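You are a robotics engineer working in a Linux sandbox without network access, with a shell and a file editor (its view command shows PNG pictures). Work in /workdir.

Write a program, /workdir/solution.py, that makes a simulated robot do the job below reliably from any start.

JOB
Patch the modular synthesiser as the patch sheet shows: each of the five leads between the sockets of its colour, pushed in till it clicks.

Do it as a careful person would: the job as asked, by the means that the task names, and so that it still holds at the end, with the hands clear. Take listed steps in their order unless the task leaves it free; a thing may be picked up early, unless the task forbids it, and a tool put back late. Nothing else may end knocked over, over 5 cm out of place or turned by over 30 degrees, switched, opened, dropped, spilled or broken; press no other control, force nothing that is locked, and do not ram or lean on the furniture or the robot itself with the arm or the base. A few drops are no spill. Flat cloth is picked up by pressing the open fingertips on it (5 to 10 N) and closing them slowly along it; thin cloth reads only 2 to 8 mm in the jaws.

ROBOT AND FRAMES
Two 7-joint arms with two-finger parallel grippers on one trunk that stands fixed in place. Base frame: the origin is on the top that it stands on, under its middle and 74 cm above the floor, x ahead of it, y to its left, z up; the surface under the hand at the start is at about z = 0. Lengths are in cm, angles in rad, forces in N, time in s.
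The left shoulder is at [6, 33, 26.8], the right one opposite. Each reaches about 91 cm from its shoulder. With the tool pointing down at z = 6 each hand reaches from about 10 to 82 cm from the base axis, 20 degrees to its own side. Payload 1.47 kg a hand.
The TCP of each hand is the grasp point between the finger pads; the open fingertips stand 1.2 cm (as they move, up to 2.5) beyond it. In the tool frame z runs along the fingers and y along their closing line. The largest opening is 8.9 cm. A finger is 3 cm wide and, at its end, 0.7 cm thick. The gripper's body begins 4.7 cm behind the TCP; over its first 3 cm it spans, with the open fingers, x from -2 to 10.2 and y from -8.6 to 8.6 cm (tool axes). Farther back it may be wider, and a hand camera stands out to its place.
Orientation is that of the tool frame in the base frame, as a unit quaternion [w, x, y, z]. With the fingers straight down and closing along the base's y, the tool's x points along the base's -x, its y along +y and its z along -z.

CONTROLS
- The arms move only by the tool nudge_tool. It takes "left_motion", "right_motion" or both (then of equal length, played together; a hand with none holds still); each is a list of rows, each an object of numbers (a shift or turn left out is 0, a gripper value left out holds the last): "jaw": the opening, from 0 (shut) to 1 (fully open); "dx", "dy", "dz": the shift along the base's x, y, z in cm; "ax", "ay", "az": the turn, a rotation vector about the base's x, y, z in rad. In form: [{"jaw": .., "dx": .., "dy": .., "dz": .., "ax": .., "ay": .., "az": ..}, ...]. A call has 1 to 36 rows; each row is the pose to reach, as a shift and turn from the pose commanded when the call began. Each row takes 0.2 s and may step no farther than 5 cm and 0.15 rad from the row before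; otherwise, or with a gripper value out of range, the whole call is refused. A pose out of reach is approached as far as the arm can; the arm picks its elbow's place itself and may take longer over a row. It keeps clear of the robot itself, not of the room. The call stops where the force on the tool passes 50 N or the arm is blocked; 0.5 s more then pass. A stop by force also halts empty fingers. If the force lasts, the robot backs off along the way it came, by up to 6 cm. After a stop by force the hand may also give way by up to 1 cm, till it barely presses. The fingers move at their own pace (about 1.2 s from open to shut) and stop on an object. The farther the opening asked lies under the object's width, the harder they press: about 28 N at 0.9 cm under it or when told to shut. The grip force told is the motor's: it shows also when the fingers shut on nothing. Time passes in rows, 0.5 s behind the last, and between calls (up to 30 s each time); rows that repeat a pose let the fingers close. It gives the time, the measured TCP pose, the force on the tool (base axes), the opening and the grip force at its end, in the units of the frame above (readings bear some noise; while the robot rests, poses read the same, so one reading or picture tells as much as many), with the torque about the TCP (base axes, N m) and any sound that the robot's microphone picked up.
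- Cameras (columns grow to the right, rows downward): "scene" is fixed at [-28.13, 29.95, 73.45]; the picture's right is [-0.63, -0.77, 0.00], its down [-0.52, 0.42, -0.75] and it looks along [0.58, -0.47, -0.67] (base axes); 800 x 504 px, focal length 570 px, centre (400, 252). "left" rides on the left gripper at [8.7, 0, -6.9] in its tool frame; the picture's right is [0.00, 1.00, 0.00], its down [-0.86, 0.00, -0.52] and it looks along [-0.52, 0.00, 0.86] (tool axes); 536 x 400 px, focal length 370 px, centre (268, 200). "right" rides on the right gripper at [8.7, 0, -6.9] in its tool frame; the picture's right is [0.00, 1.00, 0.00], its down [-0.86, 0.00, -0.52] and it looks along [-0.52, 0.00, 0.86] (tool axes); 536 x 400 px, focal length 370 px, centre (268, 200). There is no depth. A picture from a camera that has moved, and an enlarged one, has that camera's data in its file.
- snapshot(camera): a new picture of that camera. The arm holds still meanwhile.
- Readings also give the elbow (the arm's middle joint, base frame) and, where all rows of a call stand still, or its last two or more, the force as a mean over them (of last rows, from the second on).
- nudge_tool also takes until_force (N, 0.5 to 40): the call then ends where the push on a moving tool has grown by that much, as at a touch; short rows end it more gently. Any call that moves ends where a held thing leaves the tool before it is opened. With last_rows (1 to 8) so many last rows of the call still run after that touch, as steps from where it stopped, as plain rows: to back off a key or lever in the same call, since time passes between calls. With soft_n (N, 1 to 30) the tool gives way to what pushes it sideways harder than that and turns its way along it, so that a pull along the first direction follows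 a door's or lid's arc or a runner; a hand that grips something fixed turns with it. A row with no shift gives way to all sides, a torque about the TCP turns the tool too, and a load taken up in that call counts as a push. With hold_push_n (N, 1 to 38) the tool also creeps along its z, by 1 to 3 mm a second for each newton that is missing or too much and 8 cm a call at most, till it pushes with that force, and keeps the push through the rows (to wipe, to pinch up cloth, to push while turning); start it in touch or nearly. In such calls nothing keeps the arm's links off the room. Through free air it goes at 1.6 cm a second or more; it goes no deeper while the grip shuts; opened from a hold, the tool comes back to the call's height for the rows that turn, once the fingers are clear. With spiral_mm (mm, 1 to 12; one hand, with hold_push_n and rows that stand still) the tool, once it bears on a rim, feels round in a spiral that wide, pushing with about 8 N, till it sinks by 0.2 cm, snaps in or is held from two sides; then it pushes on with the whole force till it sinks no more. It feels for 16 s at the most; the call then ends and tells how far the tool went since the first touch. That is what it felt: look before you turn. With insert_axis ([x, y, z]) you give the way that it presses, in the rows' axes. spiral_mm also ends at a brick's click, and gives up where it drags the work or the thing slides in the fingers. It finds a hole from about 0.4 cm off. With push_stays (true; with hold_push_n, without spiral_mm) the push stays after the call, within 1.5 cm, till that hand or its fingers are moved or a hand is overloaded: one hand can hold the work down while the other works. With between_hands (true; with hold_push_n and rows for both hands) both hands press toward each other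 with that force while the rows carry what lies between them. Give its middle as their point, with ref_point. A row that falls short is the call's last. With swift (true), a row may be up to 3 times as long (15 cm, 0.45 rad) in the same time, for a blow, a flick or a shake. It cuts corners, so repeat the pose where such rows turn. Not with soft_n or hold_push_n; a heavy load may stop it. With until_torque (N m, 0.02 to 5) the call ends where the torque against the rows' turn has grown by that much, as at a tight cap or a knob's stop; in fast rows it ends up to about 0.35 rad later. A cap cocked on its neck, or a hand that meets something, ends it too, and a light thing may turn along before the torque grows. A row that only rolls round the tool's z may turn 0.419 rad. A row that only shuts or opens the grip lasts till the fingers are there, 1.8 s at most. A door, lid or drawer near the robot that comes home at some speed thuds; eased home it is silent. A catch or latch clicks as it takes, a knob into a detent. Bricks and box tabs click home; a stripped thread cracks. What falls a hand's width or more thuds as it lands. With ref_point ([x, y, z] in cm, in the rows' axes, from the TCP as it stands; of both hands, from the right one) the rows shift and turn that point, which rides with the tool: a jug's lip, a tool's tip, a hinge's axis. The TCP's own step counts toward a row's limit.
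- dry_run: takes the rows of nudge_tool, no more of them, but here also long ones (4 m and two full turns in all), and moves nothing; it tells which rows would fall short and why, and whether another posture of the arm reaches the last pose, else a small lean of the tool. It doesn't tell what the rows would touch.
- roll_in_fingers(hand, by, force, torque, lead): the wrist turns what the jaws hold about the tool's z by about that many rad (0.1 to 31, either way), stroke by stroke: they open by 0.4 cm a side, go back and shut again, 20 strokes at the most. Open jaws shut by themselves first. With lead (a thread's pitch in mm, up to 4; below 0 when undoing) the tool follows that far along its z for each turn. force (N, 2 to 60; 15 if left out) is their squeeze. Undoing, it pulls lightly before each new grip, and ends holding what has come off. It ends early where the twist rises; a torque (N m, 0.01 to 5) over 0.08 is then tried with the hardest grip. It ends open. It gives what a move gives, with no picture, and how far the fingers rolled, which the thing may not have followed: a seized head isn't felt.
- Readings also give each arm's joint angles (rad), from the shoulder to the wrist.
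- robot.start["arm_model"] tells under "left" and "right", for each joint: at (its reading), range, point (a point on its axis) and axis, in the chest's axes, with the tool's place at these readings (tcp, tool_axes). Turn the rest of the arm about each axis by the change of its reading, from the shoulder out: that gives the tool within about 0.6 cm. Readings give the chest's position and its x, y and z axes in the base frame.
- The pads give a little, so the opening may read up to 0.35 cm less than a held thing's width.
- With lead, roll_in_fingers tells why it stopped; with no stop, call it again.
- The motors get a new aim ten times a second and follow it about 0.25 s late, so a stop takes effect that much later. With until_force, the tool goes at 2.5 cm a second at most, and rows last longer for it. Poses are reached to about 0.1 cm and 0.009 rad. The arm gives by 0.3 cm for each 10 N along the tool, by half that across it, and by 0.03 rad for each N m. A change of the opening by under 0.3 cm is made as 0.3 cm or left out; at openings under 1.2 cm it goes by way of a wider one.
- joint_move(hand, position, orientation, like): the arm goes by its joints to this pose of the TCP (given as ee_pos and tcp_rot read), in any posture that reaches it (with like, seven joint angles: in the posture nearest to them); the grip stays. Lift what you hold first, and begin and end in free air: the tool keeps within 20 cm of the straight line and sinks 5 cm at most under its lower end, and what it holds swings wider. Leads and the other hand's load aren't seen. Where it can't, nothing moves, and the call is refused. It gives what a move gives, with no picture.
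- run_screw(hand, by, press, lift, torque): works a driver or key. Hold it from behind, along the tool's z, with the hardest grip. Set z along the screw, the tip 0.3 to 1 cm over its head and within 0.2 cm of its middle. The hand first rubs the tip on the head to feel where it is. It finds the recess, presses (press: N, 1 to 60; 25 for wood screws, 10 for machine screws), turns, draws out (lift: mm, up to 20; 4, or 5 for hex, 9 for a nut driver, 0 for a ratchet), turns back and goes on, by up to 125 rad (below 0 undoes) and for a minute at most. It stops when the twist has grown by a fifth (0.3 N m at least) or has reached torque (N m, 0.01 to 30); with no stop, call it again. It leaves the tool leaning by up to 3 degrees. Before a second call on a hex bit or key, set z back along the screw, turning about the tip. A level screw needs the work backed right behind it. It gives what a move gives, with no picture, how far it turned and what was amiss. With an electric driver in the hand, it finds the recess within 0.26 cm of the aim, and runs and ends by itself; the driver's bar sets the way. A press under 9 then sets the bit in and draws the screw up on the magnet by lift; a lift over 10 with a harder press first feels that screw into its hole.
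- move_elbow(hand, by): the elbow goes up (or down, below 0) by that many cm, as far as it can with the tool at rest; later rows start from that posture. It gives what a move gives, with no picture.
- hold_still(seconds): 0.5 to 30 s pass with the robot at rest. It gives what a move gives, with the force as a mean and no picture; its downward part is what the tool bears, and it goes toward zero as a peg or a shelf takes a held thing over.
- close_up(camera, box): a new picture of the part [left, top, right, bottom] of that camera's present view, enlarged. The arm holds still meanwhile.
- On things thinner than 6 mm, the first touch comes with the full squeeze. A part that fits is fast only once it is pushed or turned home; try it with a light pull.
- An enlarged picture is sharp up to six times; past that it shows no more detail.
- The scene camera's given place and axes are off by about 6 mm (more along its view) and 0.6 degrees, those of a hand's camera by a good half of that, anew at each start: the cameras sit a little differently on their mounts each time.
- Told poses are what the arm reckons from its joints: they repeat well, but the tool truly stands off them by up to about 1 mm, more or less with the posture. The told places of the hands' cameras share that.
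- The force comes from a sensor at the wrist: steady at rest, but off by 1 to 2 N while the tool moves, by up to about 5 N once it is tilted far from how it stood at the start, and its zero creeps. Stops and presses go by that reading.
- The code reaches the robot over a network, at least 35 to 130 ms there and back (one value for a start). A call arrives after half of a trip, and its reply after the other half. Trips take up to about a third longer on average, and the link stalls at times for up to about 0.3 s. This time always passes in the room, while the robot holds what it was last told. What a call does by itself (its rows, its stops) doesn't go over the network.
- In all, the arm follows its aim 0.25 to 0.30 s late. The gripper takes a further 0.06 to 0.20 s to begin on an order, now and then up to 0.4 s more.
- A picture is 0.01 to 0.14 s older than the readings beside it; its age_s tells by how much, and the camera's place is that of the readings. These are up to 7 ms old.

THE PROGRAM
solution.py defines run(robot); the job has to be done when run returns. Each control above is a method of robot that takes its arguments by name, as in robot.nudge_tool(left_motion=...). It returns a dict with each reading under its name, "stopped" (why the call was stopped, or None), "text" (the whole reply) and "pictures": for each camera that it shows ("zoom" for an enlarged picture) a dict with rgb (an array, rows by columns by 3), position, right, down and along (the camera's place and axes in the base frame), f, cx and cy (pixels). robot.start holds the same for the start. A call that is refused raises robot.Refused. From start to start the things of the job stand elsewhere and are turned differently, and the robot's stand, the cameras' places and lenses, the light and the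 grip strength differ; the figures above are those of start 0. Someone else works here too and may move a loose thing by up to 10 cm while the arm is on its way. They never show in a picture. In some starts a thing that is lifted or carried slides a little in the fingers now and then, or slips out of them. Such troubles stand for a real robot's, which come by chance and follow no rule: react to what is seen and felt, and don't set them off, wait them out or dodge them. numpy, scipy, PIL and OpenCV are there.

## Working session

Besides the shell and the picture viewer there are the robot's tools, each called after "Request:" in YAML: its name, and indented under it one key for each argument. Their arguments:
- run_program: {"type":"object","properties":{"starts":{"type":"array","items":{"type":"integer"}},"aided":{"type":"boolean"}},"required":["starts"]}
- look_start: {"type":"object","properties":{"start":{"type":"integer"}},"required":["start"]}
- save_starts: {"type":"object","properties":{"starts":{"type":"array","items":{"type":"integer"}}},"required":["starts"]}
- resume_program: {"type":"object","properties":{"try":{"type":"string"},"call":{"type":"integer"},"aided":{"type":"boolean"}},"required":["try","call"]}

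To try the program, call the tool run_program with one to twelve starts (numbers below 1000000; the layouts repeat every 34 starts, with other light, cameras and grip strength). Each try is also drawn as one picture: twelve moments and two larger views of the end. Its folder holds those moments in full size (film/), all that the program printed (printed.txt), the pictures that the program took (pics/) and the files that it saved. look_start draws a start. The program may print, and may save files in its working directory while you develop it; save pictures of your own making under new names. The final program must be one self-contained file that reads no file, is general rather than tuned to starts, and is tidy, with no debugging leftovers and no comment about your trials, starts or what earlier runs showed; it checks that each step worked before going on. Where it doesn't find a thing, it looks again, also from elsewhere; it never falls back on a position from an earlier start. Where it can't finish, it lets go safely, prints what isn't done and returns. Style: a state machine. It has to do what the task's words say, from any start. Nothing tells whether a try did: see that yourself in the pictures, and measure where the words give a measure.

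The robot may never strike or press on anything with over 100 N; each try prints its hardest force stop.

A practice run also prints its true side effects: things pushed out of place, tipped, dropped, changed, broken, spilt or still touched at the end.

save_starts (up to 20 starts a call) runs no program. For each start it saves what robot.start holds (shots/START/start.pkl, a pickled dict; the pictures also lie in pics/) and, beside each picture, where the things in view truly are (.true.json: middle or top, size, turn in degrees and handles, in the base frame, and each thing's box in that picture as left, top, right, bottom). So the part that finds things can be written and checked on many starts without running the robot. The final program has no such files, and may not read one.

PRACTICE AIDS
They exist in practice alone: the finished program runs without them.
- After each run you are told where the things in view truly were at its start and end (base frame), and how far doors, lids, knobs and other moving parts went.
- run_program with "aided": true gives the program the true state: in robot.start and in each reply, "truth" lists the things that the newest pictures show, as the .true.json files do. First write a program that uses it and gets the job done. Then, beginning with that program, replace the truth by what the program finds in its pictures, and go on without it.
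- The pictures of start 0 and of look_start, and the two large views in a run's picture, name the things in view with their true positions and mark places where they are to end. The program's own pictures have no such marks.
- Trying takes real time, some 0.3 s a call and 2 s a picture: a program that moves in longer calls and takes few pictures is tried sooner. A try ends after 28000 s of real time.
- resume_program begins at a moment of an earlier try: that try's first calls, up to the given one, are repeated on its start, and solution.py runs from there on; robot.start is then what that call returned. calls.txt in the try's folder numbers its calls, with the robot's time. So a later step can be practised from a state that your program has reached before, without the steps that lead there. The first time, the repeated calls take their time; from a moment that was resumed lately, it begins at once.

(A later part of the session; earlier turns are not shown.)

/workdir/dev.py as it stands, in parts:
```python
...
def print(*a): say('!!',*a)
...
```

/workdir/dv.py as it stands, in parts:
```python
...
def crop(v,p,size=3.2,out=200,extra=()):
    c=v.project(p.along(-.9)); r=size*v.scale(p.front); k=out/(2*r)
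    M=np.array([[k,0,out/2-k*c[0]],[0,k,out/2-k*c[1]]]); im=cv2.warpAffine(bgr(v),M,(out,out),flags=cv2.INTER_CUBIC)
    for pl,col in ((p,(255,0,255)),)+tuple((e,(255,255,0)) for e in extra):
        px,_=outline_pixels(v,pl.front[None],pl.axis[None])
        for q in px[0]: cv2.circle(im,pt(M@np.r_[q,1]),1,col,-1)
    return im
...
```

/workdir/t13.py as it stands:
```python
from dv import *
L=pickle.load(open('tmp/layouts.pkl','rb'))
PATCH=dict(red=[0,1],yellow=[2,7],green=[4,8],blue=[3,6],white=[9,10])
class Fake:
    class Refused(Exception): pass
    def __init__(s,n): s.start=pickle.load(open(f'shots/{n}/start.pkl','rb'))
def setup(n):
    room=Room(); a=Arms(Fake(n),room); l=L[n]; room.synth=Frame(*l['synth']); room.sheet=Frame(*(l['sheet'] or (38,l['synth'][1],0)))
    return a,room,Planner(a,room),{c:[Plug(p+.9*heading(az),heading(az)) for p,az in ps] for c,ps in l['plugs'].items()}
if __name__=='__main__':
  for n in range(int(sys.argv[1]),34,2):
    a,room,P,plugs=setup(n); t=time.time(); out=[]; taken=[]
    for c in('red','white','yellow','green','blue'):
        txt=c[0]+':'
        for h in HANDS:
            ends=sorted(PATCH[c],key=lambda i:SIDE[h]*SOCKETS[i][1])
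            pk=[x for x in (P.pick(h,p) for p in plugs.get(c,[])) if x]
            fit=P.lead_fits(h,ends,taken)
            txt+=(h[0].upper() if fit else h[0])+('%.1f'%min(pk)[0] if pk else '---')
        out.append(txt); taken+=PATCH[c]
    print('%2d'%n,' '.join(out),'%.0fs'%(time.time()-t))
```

View /workdir/tmp/a.png

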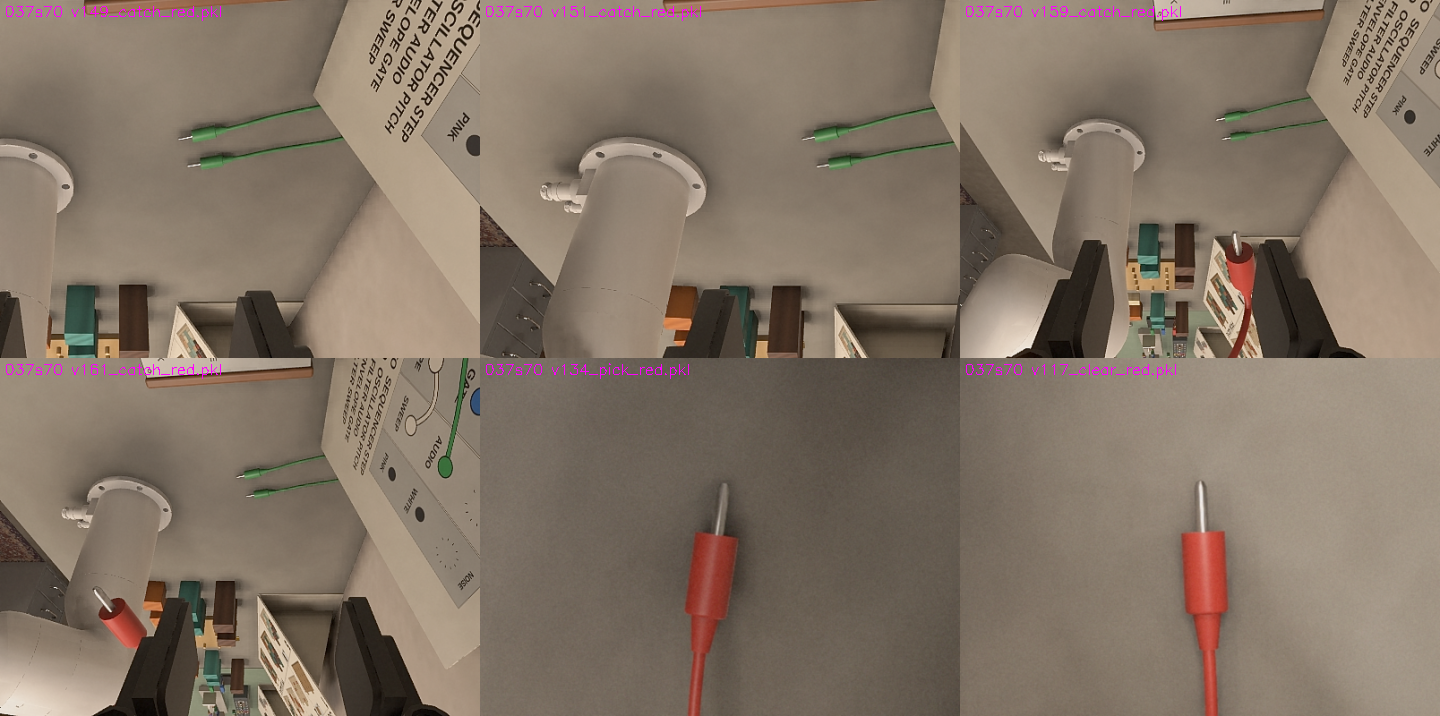

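View /workdir/runs/037_start70/film.png

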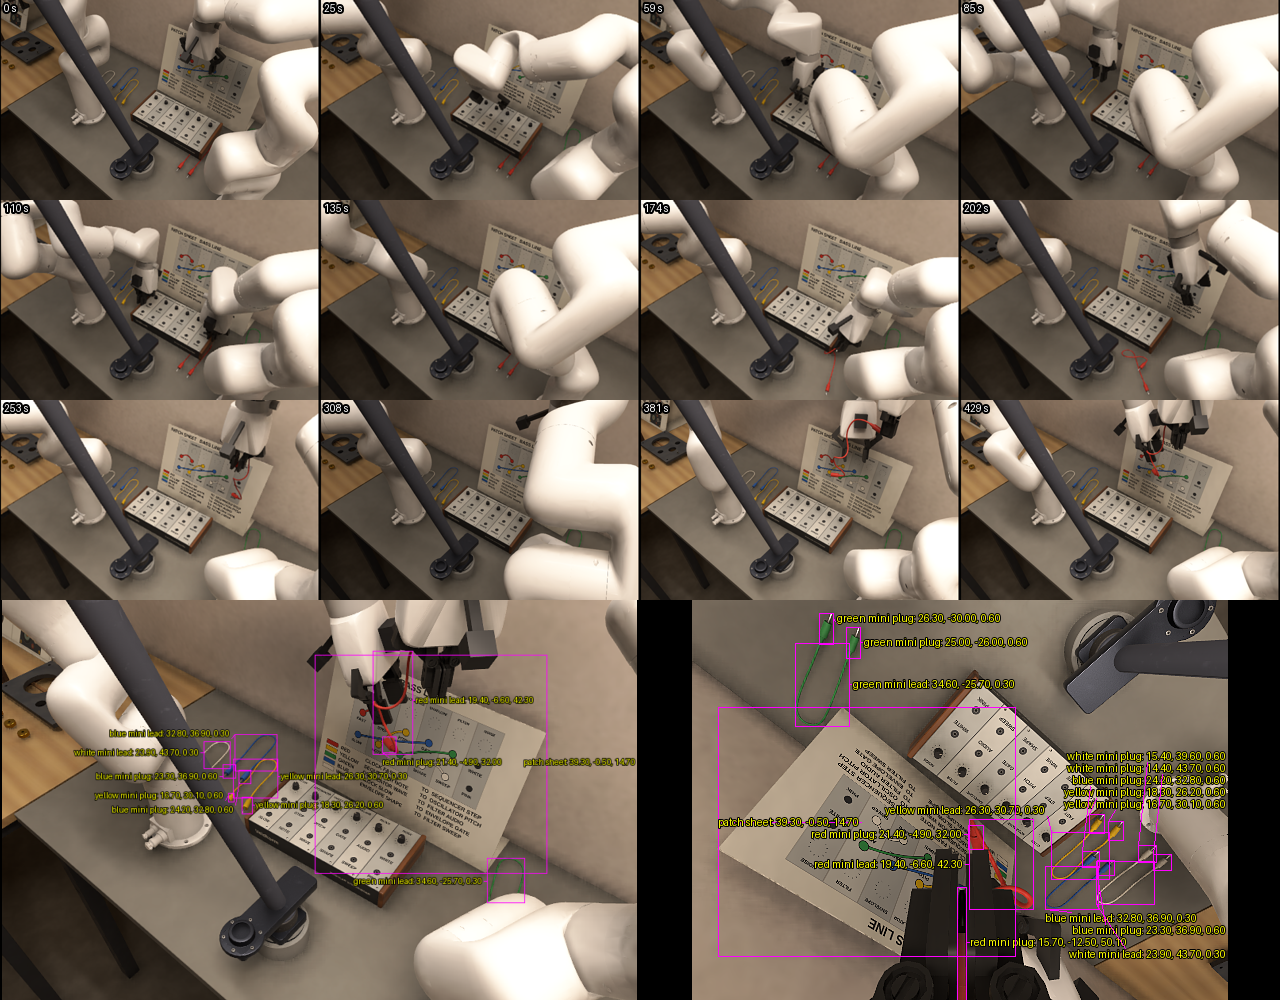

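```bash
cd /workdir && python -c "
from PIL import Image
ims=[Image.open('runs/037_start70/film/'+n).convert('RGB') for n in ['06_174s.png','07_202s.png','08_253s.png','10_381s.png']]
print(ims[0].size)
W,H=ims[0].size
crops=[(300,200,650,504),(300,200,650,504),(400,0,750,304),(400,0,750,304)]
o=Image.new('RGB',(1400,1216))
for i,(im,c) in enumerate(zip(ims,crops)):
    o.paste(im.crop(c).resize((700,608),Image.LANCZOS),((i%2)*700,(i//2)*608))
o.save('tmp/a.png')"
```

```text
(640, 400)
```

View /workdir/tmp/a.png

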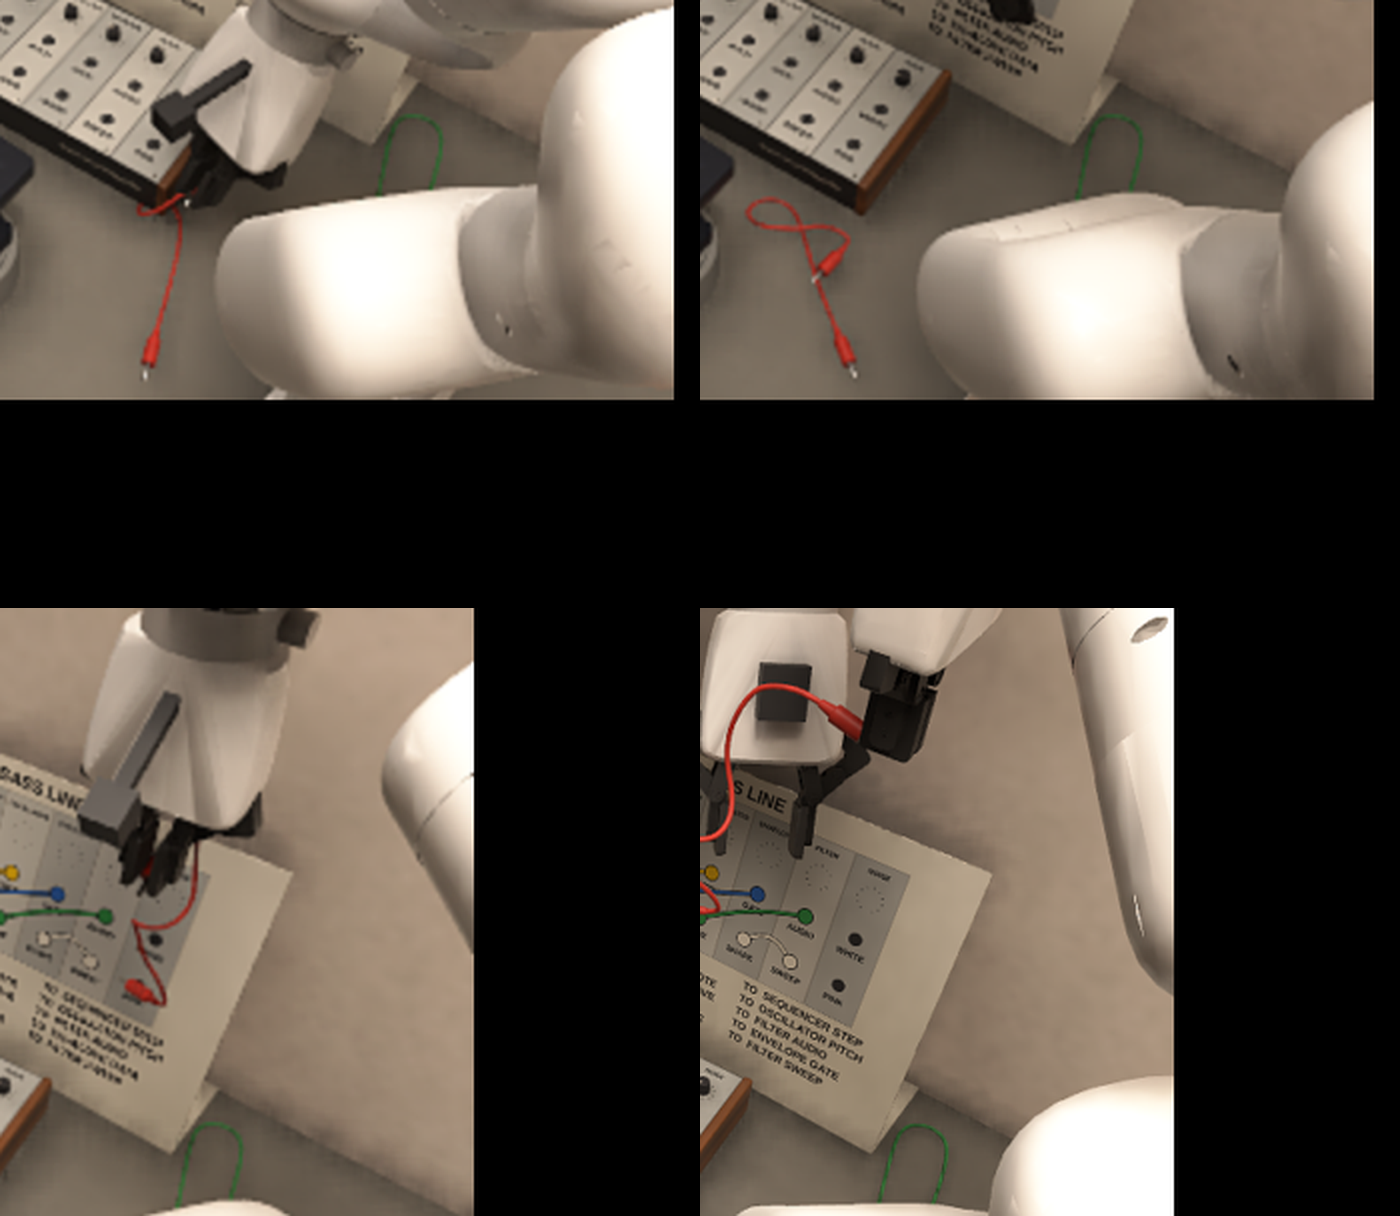

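```bash
cd /workdir && cat src/h_plan.py
```

```text
# ----------------------------------------------------------------- planning

PIN_JAW, BARREL_JAW, CATCH_JAW, LOOK_JAW = 2.0, 2.6, 3.4, 5.0
FINGER_THICKNESS = 0.75
POCKET = (4.5, 0, -3.5, 1.6)  # a cord that gets between camera and fingers may hook on the hand
LIFT_Z, CATCH_Z = 42.0, 21.7
CATCH_SLANT, TAKE_SLANT = 24.0, 15.0
MOST_SHIFT = 4.4  # how far the synthesiser may be moved from its place
LOOP_RADIUS = 2.3  # a lead lies in a loop this far on either side of its middle line
# A lead without kinks in the holder's frame: the plug in its fingers, and the one that hangs free.
PINCHED = Plug((-FINGER_HALF - 0.2, 0, FINGER_REACH - 0.5), (1, 0, 0))
HANGING = Plug((-11.4, 0, 30.3), (0, 0, 1))


def pin_grip(plug, skew, tilt):
    """The pose that pinches a lying plug's pin, with the camera beyond its tip."""
    level = heading(azimuth_of(plug.axis))
    room = 0.2 + BARREL_RADIUS * (np.sin(np.radians(abs(skew))) + np.tan(np.radians(-tilt)))
    point = plug.front + room * level
    height = max(0.5, plug.along(PIN_LENGTH / 2)[2])
    return pose_at(np.r_[point[:2], height], azimuth_of(level) + skew, tilt,
                   ref=(-FINGER_HALF, 0, FINGER_REACH - min(0.48, height - 0.14)))


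def side_grip(plug, skew, tilt):
    """The pose that takes a lying plug across its barrel."""
    middle = plug.along(-BARREL_LENGTH / 2)
    corner = np.r_[middle[:2], max(0.15, middle[2] - 0.48)]
    return pose_at(corner, azimuth_of(plug.axis) + skew, tilt, ref=(FINGER_HALF * np.sign(tilt), 0, FINGER_REACH))


# The parts by which a lying plug is taken: their grips, their radii and the openings for them.
PARTS_TO_TAKE = {"pin": (pin_grip, PIN_RADIUS, PIN_JAW), "barrel": (side_grip, BARREL_RADIUS, BARREL_JAW)}


def table_grip(plug, part, angles, others):
    """The pose that takes a lying plug, set aside to miss other plugs, and how far the fingers still overlap them."""
    grip_of, radius, jaw = PARTS_TO_TAKE[part]
    grip = grip_of(plug, *angles)
    balls = np.concatenate([other.balls() for other in others] + [[(0, 0, 99, 0)]])
    corner = np.array([FINGER_HALF, jaw / 2 + FINGER_THICKNESS, FINGER_REACH + 1])
    options = []
    for aside in np.linspace(-1, 1, 9) * (jaw / 2 - radius - 0.2):
        pose = backed(grip, y=aside)
        gap = (box_distance(to_tool(pose, balls[:, :3]), -corner, corner) - balls[:, 3]).min()
        options.append((min(gap, 0.3) - abs(aside) / 20, pose, max(0, -gap)))
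    return max(options, key=lambda option: option[0])[1:]


def barrel_grip(plug, azimuth, slant, twist=0.0, spare=0.2):
    """The pose that takes a plug from behind, slanted so that its cord passes the hand.

    It leaves `spare` of the barrel's front free.
    """
    closing = heading(azimuth - 90)
    closing = turn(np.radians(twist) * plug.axis) @ unit(closing - (closing @ plug.axis) * plug.axis)
    outward = np.cross(closing, plug.axis)
    sin, cos = np.sin(np.radians(slant)), np.cos(np.radians(slant))
    axes = np.c_[sin * plug.axis + cos * outward, closing, cos * plug.axis - sin * outward]
    aside = 0.5 * (slant >= CATCH_SLANT)
    ends = plug.along(-(FINGER_HALF + aside) * sin - spare)
    return np.r_[ends - axes @ (-aside, 0, FINGER_REACH), angles_of(axes, azimuth)]


def between_pads(plug):
    """A plug in the tool's frame, once the fingers have centred it."""
    return Plug(plug.front * [1, 0, 1], plug.axis * [1, 0, 1])


def held_at(slant):
    plug = Plug(np.zeros(3), -UP)
    return plug.in_tool(barrel_grip(plug, 0, slant))


def slant_of(held):
    return np.degrees(np.arctan2(held.axis[0], held.axis[2]))


def upright(held, front, azimuth):
    """The pose that holds a plug upright with its barrel's front at a point."""
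    return pose_at(front, azimuth, slant_of(held), ref=held.front)


def level(held, laid, lean=52):
    """The pose that lays a held plug on the table as `laid`, as nearly as that lean of the hand allows."""
    slant, azimuth = slant_of(held), azimuth_of(laid.axis)
    tilt = slant - np.copysign(90, slant)
    steep = max(0, abs(tilt) - lean)
    return pose_at(laid.front + steep / 70 * UP, azimuth + 180 * (slant < 0), tilt - np.copysign(steep, tilt),
                   ref=held.front)


def lowest_corner(pose):
    """The height of the fingertips."""
    return to_base(pose, [(x, 0, FINGER_REACH) for x in (-FINGER_HALF, FINGER_HALF)])[:, 2].min()


def backed(pose, x=0.0, y=0.0, z=0.0):
    """A pose shifted along the tool's own axes."""
    return np.r_[to_base(pose, (x, y, z)), pose[3:]]


def hanging_cord(hanging, pose):
    """Points of the lead that hangs from a hand."""
    arch = np.array([(-5, 0, 2.5), (-8, 0, 4), (-10.5, 0, 7), (-12, 0, 10)])
    return to_base(pose, np.r_[arch, np.linspace(arch[-1], hanging.along(PIN_LENGTH), 8)])


def catch_grip(plug, azimuth):
    """The pose that takes a hanging plug and leans well away from the cord above it, or None."""
    grips = (barrel_grip(plug, azimuth, CATCH_SLANT + more) for more in (0, 2, 4, 6, 8))
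    return first(grip for grip in grips if axes_of(grip)[2, 2] > -np.cos(np.radians(26.5)))


def take_grip(plug, angles, offer):
    """The pose that takes a plug from the other hand and keeps clear of that hand's fingers, or None."""
    grips = (barrel_grip(plug, *angles, spare) for spare in (0.2, 0.45, 0.7))
    radii = HAND_BALLS[:, 3]
    return first(grip for grip in grips
                 if ball_distance(hand_balls(grip, BARREL_JAW), radii, hand_balls(offer, 0.4), radii) > 0.55)


def lead_line(plugs):
    """Points along the middle of the loop that a lead's cord makes behind its plugs."""
    if not plugs or np.linalg.norm(plugs[0].front - plugs[-1].front) > 7 or plugs[0].axis @ plugs[-1].axis < 0.8:
        return NO_CORD
    return np.mean([plug.along(-np.arange(3, 14.1, 0.5)[:, None]) for plug in plugs], 0) * (1, 1, 0)


def snag_risk(synth, lines):
    """How likely the synthesiser is to hold leads fast: by a foot in or on a loop, and a little by covering it."""
    risk = 0
    for line in lines:
        gap = np.linalg.norm(synth.to_base(FEET)[:, None] - line, axis=-1).min() - LOOP_RADIUS
        risk += np.interp(gap, (0.5, 2.2, 3.5), (1, 0.06, 0)) + 0.025 * max(0, LOOP_RADIUS - case_gap(synth, line))
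    return risk


def table_approach(grip, back):
    """The poses from which a lying plug is looked at, and the grip itself."""
    ahead = 11 * np.tan(np.radians(max(0, grip[4]))) - back
    return [shifted(grip, 12 * UP + ahead * heading(grip[3])), shifted(grip, 5.5 * UP), grip]


def catch_approach(grip):
    """The poses from which a hanging plug is looked at, and the grip itself."""
    ahead = heading(grip[3])
    return [shifted(backed(grip, y=y), 3 * ahead + 8 * UP) for y in (-4.5, 4.5)] \
        + [shifted(grip, 3.5 * ahead + 1.5 * UP), grip]


def take_approach(grip):
    """The way to a plug in the other hand: two of its poses are for looking."""
    return [backed(grip, y=y, z=z) for y, z in ((-3, -9), (-3, -4.5), (3, -4.5), (0, -3.5), (0, 0))]


def cheek_approach(place, azimuth, tilt):
    """The way down to a pinch of one of the synthesiser's cheeks."""
    return [pose_at(place + height * UP, azimuth, tilt, ref=(FINGER_HALF * np.sign(tilt), 0, FINGER_REACH))
            for height in (13, 0.8, 0)]


def first(options):
    return next(iter(options), None)


class Planner:
    """Chooses poses that the arms reach and that keep clear of things."""

    def __init__(self, arms, room):
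        self.arms, self.room = arms, room
        self.tried = []  # the sockets that a hand has gone to, with its azimuths

    def socket(self, index, height=0.0):
        return self.room.synth.to_base(SOCKETS[index], PANEL_Z + height)

    def spot(self, socket):
        """The bare place before a socket at which a pin feels for the panel."""
        return self.room.synth.to_base(SOCKETS[socket] - (1.4, 0), PANEL_Z)

    # Plugs on the table.

    def seizing(self, hand, grip, jaw):
        """The posture in which a hand begins its way to a grip on the table, or None."""
        for back in (4, 0):
            above, *down = table_approach(grip, back)
            for start, _ in self.arms.stances(hand, above, self.arms.home, down, jaw):
                return start
        return None

    def seizures(self, plugs, holders, others, failed):
        """Ways to take one of a lead's plugs from the table, best first.

        Each is the hand, whether it can lift the lead at once, the plug, its part, the angles and the posture.
        """
        grips = [("pin", (skew, tilt)) for skew in (0, 9, -9, 16, -16) for tilt in (0, -8)] \
            + [("pin", (skew, tilt)) for skew in (0, 9, -9) for tilt in (-25, -38)] \
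            + [("barrel", (skew, tilt)) for skew in (0, 12, -12, 180, 192, 168) for tilt in (0, -25, -38, -52, 25, 37)]
        options = []
        for hand, plug, (part, (skew, tilt)) in itertools.product(HANDS, plugs, grips):
            if part == "pin" and plug.neighbours:
                continue
            grip, overlap = table_grip(plug, part, (skew, tilt), [other for other in others if other is not plug])
            direct = hand in holders and part == "pin" and tilt >= -8
            cost = abs(skew) / 10 - tilt / 6 if direct \
                else 4 + (part == "pin") + abs(wrap(2 * skew)) / 25 + abs(tilt) / 30 + (skew > 90) / 2
            cost += abs(plug.front[1] - 33 * SIDE[hand]) / 40 + 15 * overlap
            cost += 2.5 * sum(np.linalg.norm(plug.front - place) < 1 for which, place in failed if which == part)
            options.append((cost, grip, hand, direct, plug, part, (skew, tilt)))
        for _, grip, hand, direct, plug, part, angles in sorted(options, key=lambda option: option[0]):
            posture = self.seizing(hand, grip, PARTS_TO_TAKE[part][2])
            if posture is not None:
                yield hand, direct, plug, part, angles, posture

    def places(self, near, holders, others, spin, trail):
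        """Places near a plug, best first, where it could lie so that a holder can pinch its pin.

        It is turned by `spin` at most, and `trail` of its cord needs room behind it.
        """
        others = np.array([p.along(-d) for p in others for d in range(-1, 15, 2)] + [(0, 0, 99)])
        bases = np.array([(6, 33, 0), (6, -33, 0), (0, 0, 0)])
        options = []
        for x, aside, turned in itertools.product(range(16, 32, 3), range(-27, 28, 3), range(-spin, spin + 1, 25)):
            laid = Plug((x, near.front[1] + aside, BARREL_RADIUS + 0.1), heading(azimuth_of(near.axis) + turned))
            line = laid.along(np.arange(3, -trail - 1, -3)[:, None])
            if case_gap(self.room.synth, line) > 3.5 and self.room.furniture_distance(line).min() > 2 \
                    and np.abs(line[:, 1]).max() < 56 and ball_distance(line, np.zeros(len(line)), bases, 9) > 0:
                crowding = max(0, 4.5 - ball_distance(line[:3], np.zeros(3), others, 0))
                options.append((np.linalg.norm(laid.front - near.front) / 8 + abs(turned) / 40 + crowding, laid))
        for _, laid in sorted(options, key=lambda option: option[0])[:400]:
            if any(all(self.seizing(h, shifted(pin_grip(laid, skew, 0), (-1, aside, 0)), PIN_JAW) is not None
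                       for skew, aside in ((8, 1), (-8, -1))) for h in holders):
                yield laid

    def clearing(self, hand, held, holders, others):
        """Steps that move a plug, just taken from the table, to such a place.  Gives None if there is none."""
        here = self.arms.pose[hand]
        for laid in self.places(held.in_base(here), holders, others, 50, 9):
            down = level(held, laid)
            down[3] = here[3] + wrap(down[3] - here[3])
            for height in (3.0, 8.0):
                steps = [shifted(here, height * UP), shifted(down, height * UP), down]
                if self.arms.can_follow(hand, steps + [shifted(down, 12 * UP)], spare=ROOMY):
                    return steps
        return None

    def laying(self, hand, held, holders, others):
        """The posture from which a lead that hangs from a hand is laid out on the table, and the steps."""
        for taker in sorted({hand, *holders}, key=lambda h: (h not in holders, h != hand)):
            near = Plug((22, self.room.synth.origin[1] + 26 * SIDE[taker], 0), (0, -SIDE[taker], 0))
            for laid in self.places(near, [taker], others, 175, 21):
                for down in (level(held, laid, lean) for lean in (52, 37, 22)):
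                    steps = [shifted(down, 20 * UP - 9 * laid.axis), shifted(down, 3 * UP), down]
                    above = np.r_[steps[0][:2], LIFT_Z, down[3], 0, 0]
                    for start, _ in self.arms.stances(hand, above, self.arms.home, steps + [shifted(down, 12 * UP)]):
                        return start, steps
        raise Trouble("there is no place to lay the lead down")

    def drawing_out(self, hand, held, line, rises):
        """The poses that draw a lead along the table from under the case, where it would jam if it were lifted.

        They come back above its place, at the first of some heights that is in reach.
        """
        here, synth = self.arms.pose[hand], self.room.synth
        front = held.in_base(here).front
        depth = LOOP_RADIUS + 0.5 - case_gap(synth, line)
        wanted = 21 + 2 * depth  # from the loop's far end
        if depth < 0 or np.linalg.norm(front - line[-1]) > wanted - 3:
            return []
        options = []
        for distance, off, share in itertools.product((20, 16, 12, 8, 6, 4), range(-90, 91, 15), (0, 0.5, 1)):
            azimuth = azimuth_of(front - line[-1]) + off
            goal = front + distance * heading(azimuth)
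            askew = wrap(azimuth - azimuth_of(held.in_base(here).axis))
            far = pose_at(goal + 1.2 * UP, here[3] + share * askew, *here[4:], ref=held.front)
            if case_gap(synth, goal[None]) > case_gap(synth, front[None]) - 2:
                cost = abs(askew) * (1.1 - share) / 25 + distance / 10
                options.append((cost - min(wanted, np.linalg.norm(goal - line[-1])), far))
        for _, far in sorted(options, key=lambda option: option[0]):
            poses = [shifted(here, 1.2 * UP), far]
            if self.arms.can_follow(hand, poses, spare=ROOMY):
                for rise in rises:
                    back = [shifted(far, rise * UP), shifted(here, (1.2 + rise) * UP)]
                    if self.arms.can_follow(hand, poses + back, spare=ROOMY):
                        return poses + back
        return []

    def lift(self, hand):
        """The poses by which a hand draws a lead up."""
        here, shoulder = self.arms.pose[hand], self.arms.chain[hand].shoulder
        bearing = azimuth_of(here[:3] - shoulder)
        places = sorted(itertools.product((22, 18, 26, 30), here[1] + np.arange(-36, 37, 6)),
                        key=lambda p: abs(p[0] - 22) + abs(p[1] - here[1]))
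        vias = [], [shifted(here, 6 * heading(bearing) + 10 * UP)], [shifted(here, 8 * heading(bearing))]
        for spare, via, place, share in itertools.product((ROOMY, TIGHT), vias, places, (0, 1)):
            swing = wrap(azimuth_of(place - shoulder[:2]) - bearing)
            poses = via + [np.r_[place, LIFT_Z, here[3] + share * swing, 0, 0]]
            if self.arms.can_follow(hand, poses, spare=spare):
                return poses
        raise Trouble("there is no way to lift the lead")

    def berths(self, home, lines):
        """Places near `home` where the synthesiser is much less likely to hold a lead fast, best first."""
        options = []
        for distance, azimuth in itertools.product((2.6, MOST_SHIFT), range(0, 360, 30)):
            berth = Frame(*(home + distance * heading(azimuth))[:2], self.room.synth.yaw)
            gain = snag_risk(self.room.synth, lines) - snag_risk(berth, lines)
            if gain > 0.3 and self.room.sheet_distance(berth.to_base(1.3 * FEET, 5)).min() > 1:
                options.append((abs(berth.origin[0] - home[0]) / 25 + distance / 100 - gain, berth.origin))
        return [place for _, place in sorted(options, key=lambda option: option[0])]

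    def shifting(self, goal, plugs):
        """How both hands can move the synthesiser to a place: for each its posture and its way down, or None."""
        synth, shift = self.room.synth, goal - self.room.synth.origin
        barrels = np.array([plug.along(-d) for plug in plugs for d in (0, BARREL_LENGTH)]).reshape(-1, 3)
        if case_gap(synth, barrels - shift) < 0.6:
            return None
        q, plan = dict(self.arms.home), {}
        for (hand, side), tilt, turned in itertools.product(SIDE.items(), (0, 7, 13, 19), (0, 180)):
            poses = cheek_approach(synth.to_base((0, side * CHEEK_Y), PANEL_Z), synth.yaw + turned,
                                   -tilt if turned else tilt)
            then = poses[1:] + [shifted(pose, shift) for pose in poses[::-1]]
            stance = hand not in plan and first(self.arms.stances(hand, poses[0], q, then, BARREL_JAW))
            if stance:
                q[hand], plan[hand] = stance[0], (stance[0], poses)
        return plan if len(plan) == 2 else None

    # Plugs in the hands.

    def azimuths(self, socket, held, mate, taken):
        """Azimuths for pushing a plug home, best first, with its cord leading toward `mate`."""
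        ideal = azimuth_of(self.socket(socket) - mate)
        cords = np.array([self.socket(i, h) for i in taken for h in (1, 3, 5, 7, 9)]).reshape(-1, 3)
        radii = np.r_[HAND_BALLS[:, 3], POCKET[3]]
        options = []
        for off in (0, 20, -20, 40, -40, 55, -55, 70, -70):
            pose = upright(held, self.socket(socket), ideal + off)
            balls = np.vstack([hand_balls(pose, BARREL_JAW), to_base(pose, POCKET[:3])])
            gaps = np.linalg.norm(balls[:, None] - cords, axis=-1) - radii[:, None] - 0.6
            crowding = np.maximum(0, 1.5 - gaps.min(0)).reshape(-1, 5).max(1).sum()
            repeats = sum(i == socket and abs(wrap(azimuth - ideal - off)) < 10 for i, azimuth in self.tried)
            options.append((abs(off) / 60 + crowding + repeats / 2, ideal + off))
        return [azimuth for _, azimuth in sorted(options)]

    def descent(self, socket, held, azimuth, heights):
        """The poses down to the panel and into a socket, and those that leave it again.

        A second try comes in from the side, in case the first one has pressed a cord down.
        """
        aside = 4 * heading(azimuth) * any(i == socket for i, _ in self.tried)
        fronts = [self.socket(socket, height) + aside for height in heights] \
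            + [self.spot(socket) + PIN_LENGTH * UP, self.socket(socket)]
        poses = [upright(held, front, azimuth) for front in fronts]
        return poses + retreat(poses[-1])

    def carries(self, holder, socket, held, taken, q, spare=TIGHT):
        """Steps of both hands to the first socket, and the postures after them."""
        inserter, side = OTHER[holder], SIDE[holder]
        jaws = {holder: 0.4, inserter: BARREL_JAW}
        for azimuth in self.azimuths(socket, held, self.socket(socket) + (0, side, 0), taken):
            poses = self.descent(socket, held, azimuth, (18, 8))
            if not self.arms.trace([{inserter: pose} for pose in poses], {inserter: q[inserter]}, jaws, spare):
                continue
            for tilt, toward in itertools.product((0, 25), 90 * side + np.array([0, 20, -20, 40, -40])):
                escort = np.r_[self.socket(socket, 28.5 - tilt / 6) + 11.5 * heading(toward), toward, tilt, 0]
                steps = [{inserter: pose, holder: shifted(escort, lift * UP)}
                         for pose, lift in zip(poses, (14, 4, 0, 0, 0, 0))]
                last = abs(wrap(toward - azimuth - 180)) <= 72 and self.arms.trace(steps, q, jaws, spare)
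                if last:
                    yield steps, last
                    break

    def catches(self, holder, ends, taken, pinched, hanging, missed=()):
        """The holder's pose, the inserter's azimuth and both postures for catching the free plug.

        All that follows has to be in reach.  `missed` holds the bearings from the holder that have failed.
        """
        arms, inserter, side = self.arms, OTHER[holder], SIDE[holder]
        best = np.clip(self.room.synth.origin[1] + 12 * side, -14, 22)
        escorts = (np.r_[self.socket(ends[0], 25) + 11.5 * heading(toward), toward, 25, 0]
                   for toward in side * np.array([90, 70, 50]))
        posture = first(q for escort in escorts for q, _ in arms.stances(holder, escort, {}))
        if posture is None or not first(self.takes(holder, ends, taken, pinched, {holder: posture})):
            return
        options = []
        for aside, ahead, turned, bearing in itertools.product((0, -6, 6, -12, 12, -20, 20), (0, 4), (0, -25, 25, -45, 45),
                                                               (0, 25, -25, 55, -55, 80, -80, 105, -105)):
            hang = pose_at((22 + ahead, best + side * aside, CATCH_Z), side * (90 + turned), ref=hanging.front)
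            azimuth = hang[3] + 180 + side * bearing
            grip = catch_grip(hanging.in_base(hang), azimuth)
            cost = abs(aside) / 6 + ahead / 2 + (abs(turned) + abs(turned + bearing) + abs(bearing) / 2) / 50
            cost += 6 * sum(abs(wrap(azimuth - hang[3] - other)) < 45 for other in missed)
            if grip is not None and (missed or hanging is not HANGING or cost < 4 and abs(bearing) < 30):
                options.append((cost, hang, azimuth, grip))
        for _, hang, azimuth, grip in sorted(options, key=lambda option: option[0]):
            look, *then = catch_approach(grip)
            holding = first(arms.stances(holder, hang, arms.home))
            catching = holding and first(arms.stances(inserter, look, {holder: holding[0]}, then, CATCH_JAW))
            if catching:
                q = {holder: holding[0], inserter: catching[1]}
                carry = first(self.carries(holder, ends[0], hanging.in_base(hang).in_tool(grip), taken, q, ROOMY))
                if carry and first(self.takes(holder, ends, taken, pinched, carry[1])):
                    yield hang, azimuth, {holder: holding[0], inserter: catching[0]}

    def holders(self, ends_for, taken):
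        """The hands that could hold a lead while the other one plugs it in."""
        return [hand for hand in HANDS if first(self.catches(hand, ends_for(hand), taken, PINCHED, HANGING))]

    def takes(self, holder, ends, taken, pinched, q):
        """Ways to hand the second plug over: the holder's pose, the grip's angles, the inserter's posture."""
        arms, inserter, side = self.arms, OTHER[holder], SIDE[holder]
        for (twist, slack), (away, ahead), off in itertools.product(((0, 0.15), (35, 0.15), (-35, 0.15), (0, 0)),
                                                                    ((10, 0), (5, 0), (10, 6)), (0, 20, -20, 40, -40)):
            azimuth = 90 * side + off
            place = self.socket(ends[0], 19) + away * heading(azimuth) + (ahead, 0, 0)
            offer = pose_at(place, azimuth, 30, ref=pinched.front)
            offering = arms.trace([{holder: offer}], q, {holder: 0.4}, ROOMY)
            if not offering or not arms.trace([{holder: backed(offer, x=3, z=-3)}], offering):
                continue
            grip = take_grip(pinched.in_base(offer), (azimuth, TAKE_SLANT, twist), offer)
            if grip is None:
                continue
            start, *then = take_approach(grip)
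            for begin, end in arms.stances(inserter, start, offering, then, CATCH_JAW):
                alone = {**arms.home, inserter: end}
                if (not slack or arms.chain[inserter].slack(end) > slack and arms.gap(alone, True) > 0.3) \
                        and self.second(inserter, ends, held_at(TAKE_SLANT), taken, alone, ROOMY):
                    yield offer, (azimuth, TAKE_SLANT, twist), begin

    def descents(self, ends, held, taken):
        """The ways down to the second socket, best first."""
        return [self.descent(ends[1], held, azimuth, (13, 7))
                for azimuth in self.azimuths(ends[1], held, self.socket(ends[0]), {*taken, ends[0]})]

    def second(self, inserter, ends, held, taken, q, spare=TIGHT):
        """The best of them that the arm can follow from a posture, or None."""
        return first(poses for poses in self.descents(ends, held, taken)
                     if self.arms.trace([{inserter: pose} for pose in poses], q, {inserter: BARREL_JAW}, spare))


def retreat(pose):
    """The poses by which open fingers leave a plug that stands upright."""
    ahead = heading(pose[3])
    return [shifted(pose, 2.5 * ahead + 4 * UP), shifted(pose, 2.5 * ahead + 18 * UP)]
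```

```bash
cd /workdir && cp -r src src_bak6 && cat ed.py | head -30 && cat t15.py | head -120
```

```text
import os
def path(p): return p if os.path.exists(p) else 'src/%s.py'%p
def sub(p,*pairs):
    p=path(p)
    if isinstance(pairs[0],str): pairs=[pairs]
    s=open(p).read()
    for a,b in pairs:
        assert a in s,(p,a); s=s.replace(a,b)
    open(p,'w').write(s)
def between(p,a,b,new):
    p=path(p); s=open(p).read(); i=s.index(a); j=s.index(b,i) if b else len(s); open(p,'w').write(s[:i]+new+s[j:])
from t13 import *
import traceback
class Kin(Fake):
    def __init__(s,n):
        super().__init__(n); s.t=0; s.calls=0; s.mingap=9; s.job=None
    def bind(s,a): s.a=a; s.q=dict(a.q); s.w=dict(a.width)
    def reply(s):
        r=dict(stopped=None,text='heard: snap',time=s.t); s.calls+=1
        for h in HANDS:
            p,R=s.a.chain[h].forward(s.q[h])[:2]; x,y,z,w=Rotation.from_matrix(R).as_quat()
            r.update({h+'_ee_pos':p,h+'_tcp_rot':[w,x,y,z],h+'_joint angles':s.q[h],h+'_grip_width':s.w[h],h+'_wrist_force':[0,0,0]})
        return r
    def hold_still(s,seconds): s.t+=seconds; return s.reply()
    def joint_move(s,hand,position,orientation,like):
        s.t+=.9+1.12*np.abs(s.q[hand]-like).max(); q=np.array(like); p,R=s.a.chain[hand].forward(q)[:2]
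        s.q[hand]=s.a.chain[hand].solve(np.r_[p,angles_of(R)],q+np.random.normal(0,.02,7)*[1,0,1,0,1,0,1]); return s.reply()
    def nudge_tool(s,left_motion=None,right_motion=None,**k):
        M={h:m for h,m in(('left',left_motion),('right',right_motion)) if m}; base={h:s.a.chain[h].forward(s.q[h])[:2] for h in M}
        n=len(list(M.values())[0]); s.t+=.2*n+.6
        for i in range(n):
            for h,m in M.items():
                r=m[i]; g=lambda *ks:np.array([r.get(k,0.) for k in ks]); p,R=base[h]
                q=s.a.chain[h].solve(np.r_[p+g('dx','dy','dz'),angles_of(turn(g('ax','ay','az'))@R)],s.q[h])
                if q is None or s.a.chain[h].slack(q-[0,0,0,.1*(q[3]>2),0,0,0])<0: return s.reply()
                s.q[h]=q
                if 'jaw' in r: s.w[h]=r['jaw']*OPENING or (.35 if s.job.state in(State.PICK,State.CLEAR) and s.job.target[1]=='pin' else 1.15)
            if k.get('until_force')==3 and s.job.state.name.startswith('INS') and s.job.held.in_base(s.a.pose_of(h,s.q[h],0)).along(1.4)[2]<4.8: return dict(s.reply(),stopped='touch')
            if s.calls: s.mingap=min(s.mingap,s.a.gap(s.q,True,s.w,M))
        return s.reply()
class FakeEyes(Eyes):
    def find_synth(s,h): s.arms.travel(h,camera_pose([24,-7,PANEL_Z],50,0,-22)); s.room.synth=Frame(*s.l['synth'])
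    def read_patch(s,h): s.arms.travel(h,camera_pose([42,s.room.synth.origin[1],16],34,180,28)); s.room.sheet=Frame(*(s.l['sheet'] or (38,s.l['synth'][1],0))); return PATCH
    def calibrate(s,h): pass
    def look(s,*a): return None
    def follow_synth(s,*a): return True
    def refine_lying(s,h,c,p): return p,None
    def plug_in_air(s,h,c,g,poses,d,e=()):
        for p in poses: s.arms.move({h:p})
        return g,[]
    def held_plug(s,h,c,held,e=()): held.score=1; return held,None
    def standing_plug(s,h,c,m): return Plug(m,-UP)
    def socket_place(s,v,i): return s.room.synth.to_base(SOCKETS[i],PANEL_Z)
class FakeJob(Job):
    def note(s,v,sure=None): pass
    def free(s):
        b=first(b for b in s.plan.berths(s.place,s.loops.values()) if s.plan.shifting(b,s.others())); s.snagged=False; r=snag_risk(s.room.synth,s.loops.values())
        if r>.2: s.out+=' FREE %.2f %s'%(r,None if b is None else '%s %.2f'%((b-s.place)[:2].round(1),snag_risk(Frame(*b[:2],s.room.synth.yaw),s.loops.values())))
        if b is not None: s.room.synth=Frame(*b[:2],s.room.synth.yaw)
        return State.CHOOSE
    def draw_out(s,h,held,rises):
        l=s.loops.get(s.colour,NO_CORD); r=s.plan.drawing_out(h,held,l,rises)
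        if case_gap(s.room.synth,l)<2.8: s.out+='<%.0f %s>'%(case_gap(s.room.synth,l),r and (r[2]-r[0])[:4].round())
        s.draw(h,r); return bool(r)
    def scan(s,h): pass
    def search(s): return State.FINISH
Arms.press=lambda s,*a:None
def sim(n):
    np.random.seed(n)
    r=Kin(n); j=FakeJob(r); r.bind(j.arms); r.job=j; j.eyes=FakeEyes(j.arms,j.room); j.eyes.l=L[n]
    j.lying.update({c:[Plug(p+.9*heading(az),heading(az)) for p,az in ps] for c,ps in L[n]['plugs'].items()}); j.out=''; t=time.time(); j.loops={c:lead_line(p) for c,p in j.lying.items() if len(lead_line(p))}
    try:
        for i in range(60):
            if j.state in(State.FINISH,State.VERIFY): break
            if j.state in(State.PICK,State.CLEAR): j.out+=' %s%s%s%s'%('*' if j.state is State.CLEAR else '',j.colour[0],j.holder[0].upper(),('p' if j.state is State.CLEAR and j.target[1]=='pin' else '')+('' if j.target[2]==(0,0) else '%d/%d'%j.target[2]))
            if j.state is State.PUT_BACK: j.out+='^'
            j.steps+=1; j.state=getattr(j,j.state.name.lower())()
    except Trouble as e: j.out+=' !! %s %s @%d'%(j.state.name,e,[f.lineno for f in traceback.extract_tb(e.__traceback__) if 'j_job' in f.filename][-1])
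    print('%2d'%n,j.out,'| %ds %dc gap %.1f cpu %.0f'%(r.t,r.calls,r.mingap,time.time()-t),flush=True); return j
if __name__=='__main__':
    for n in eval(sys.argv[1]): sim(n)
```

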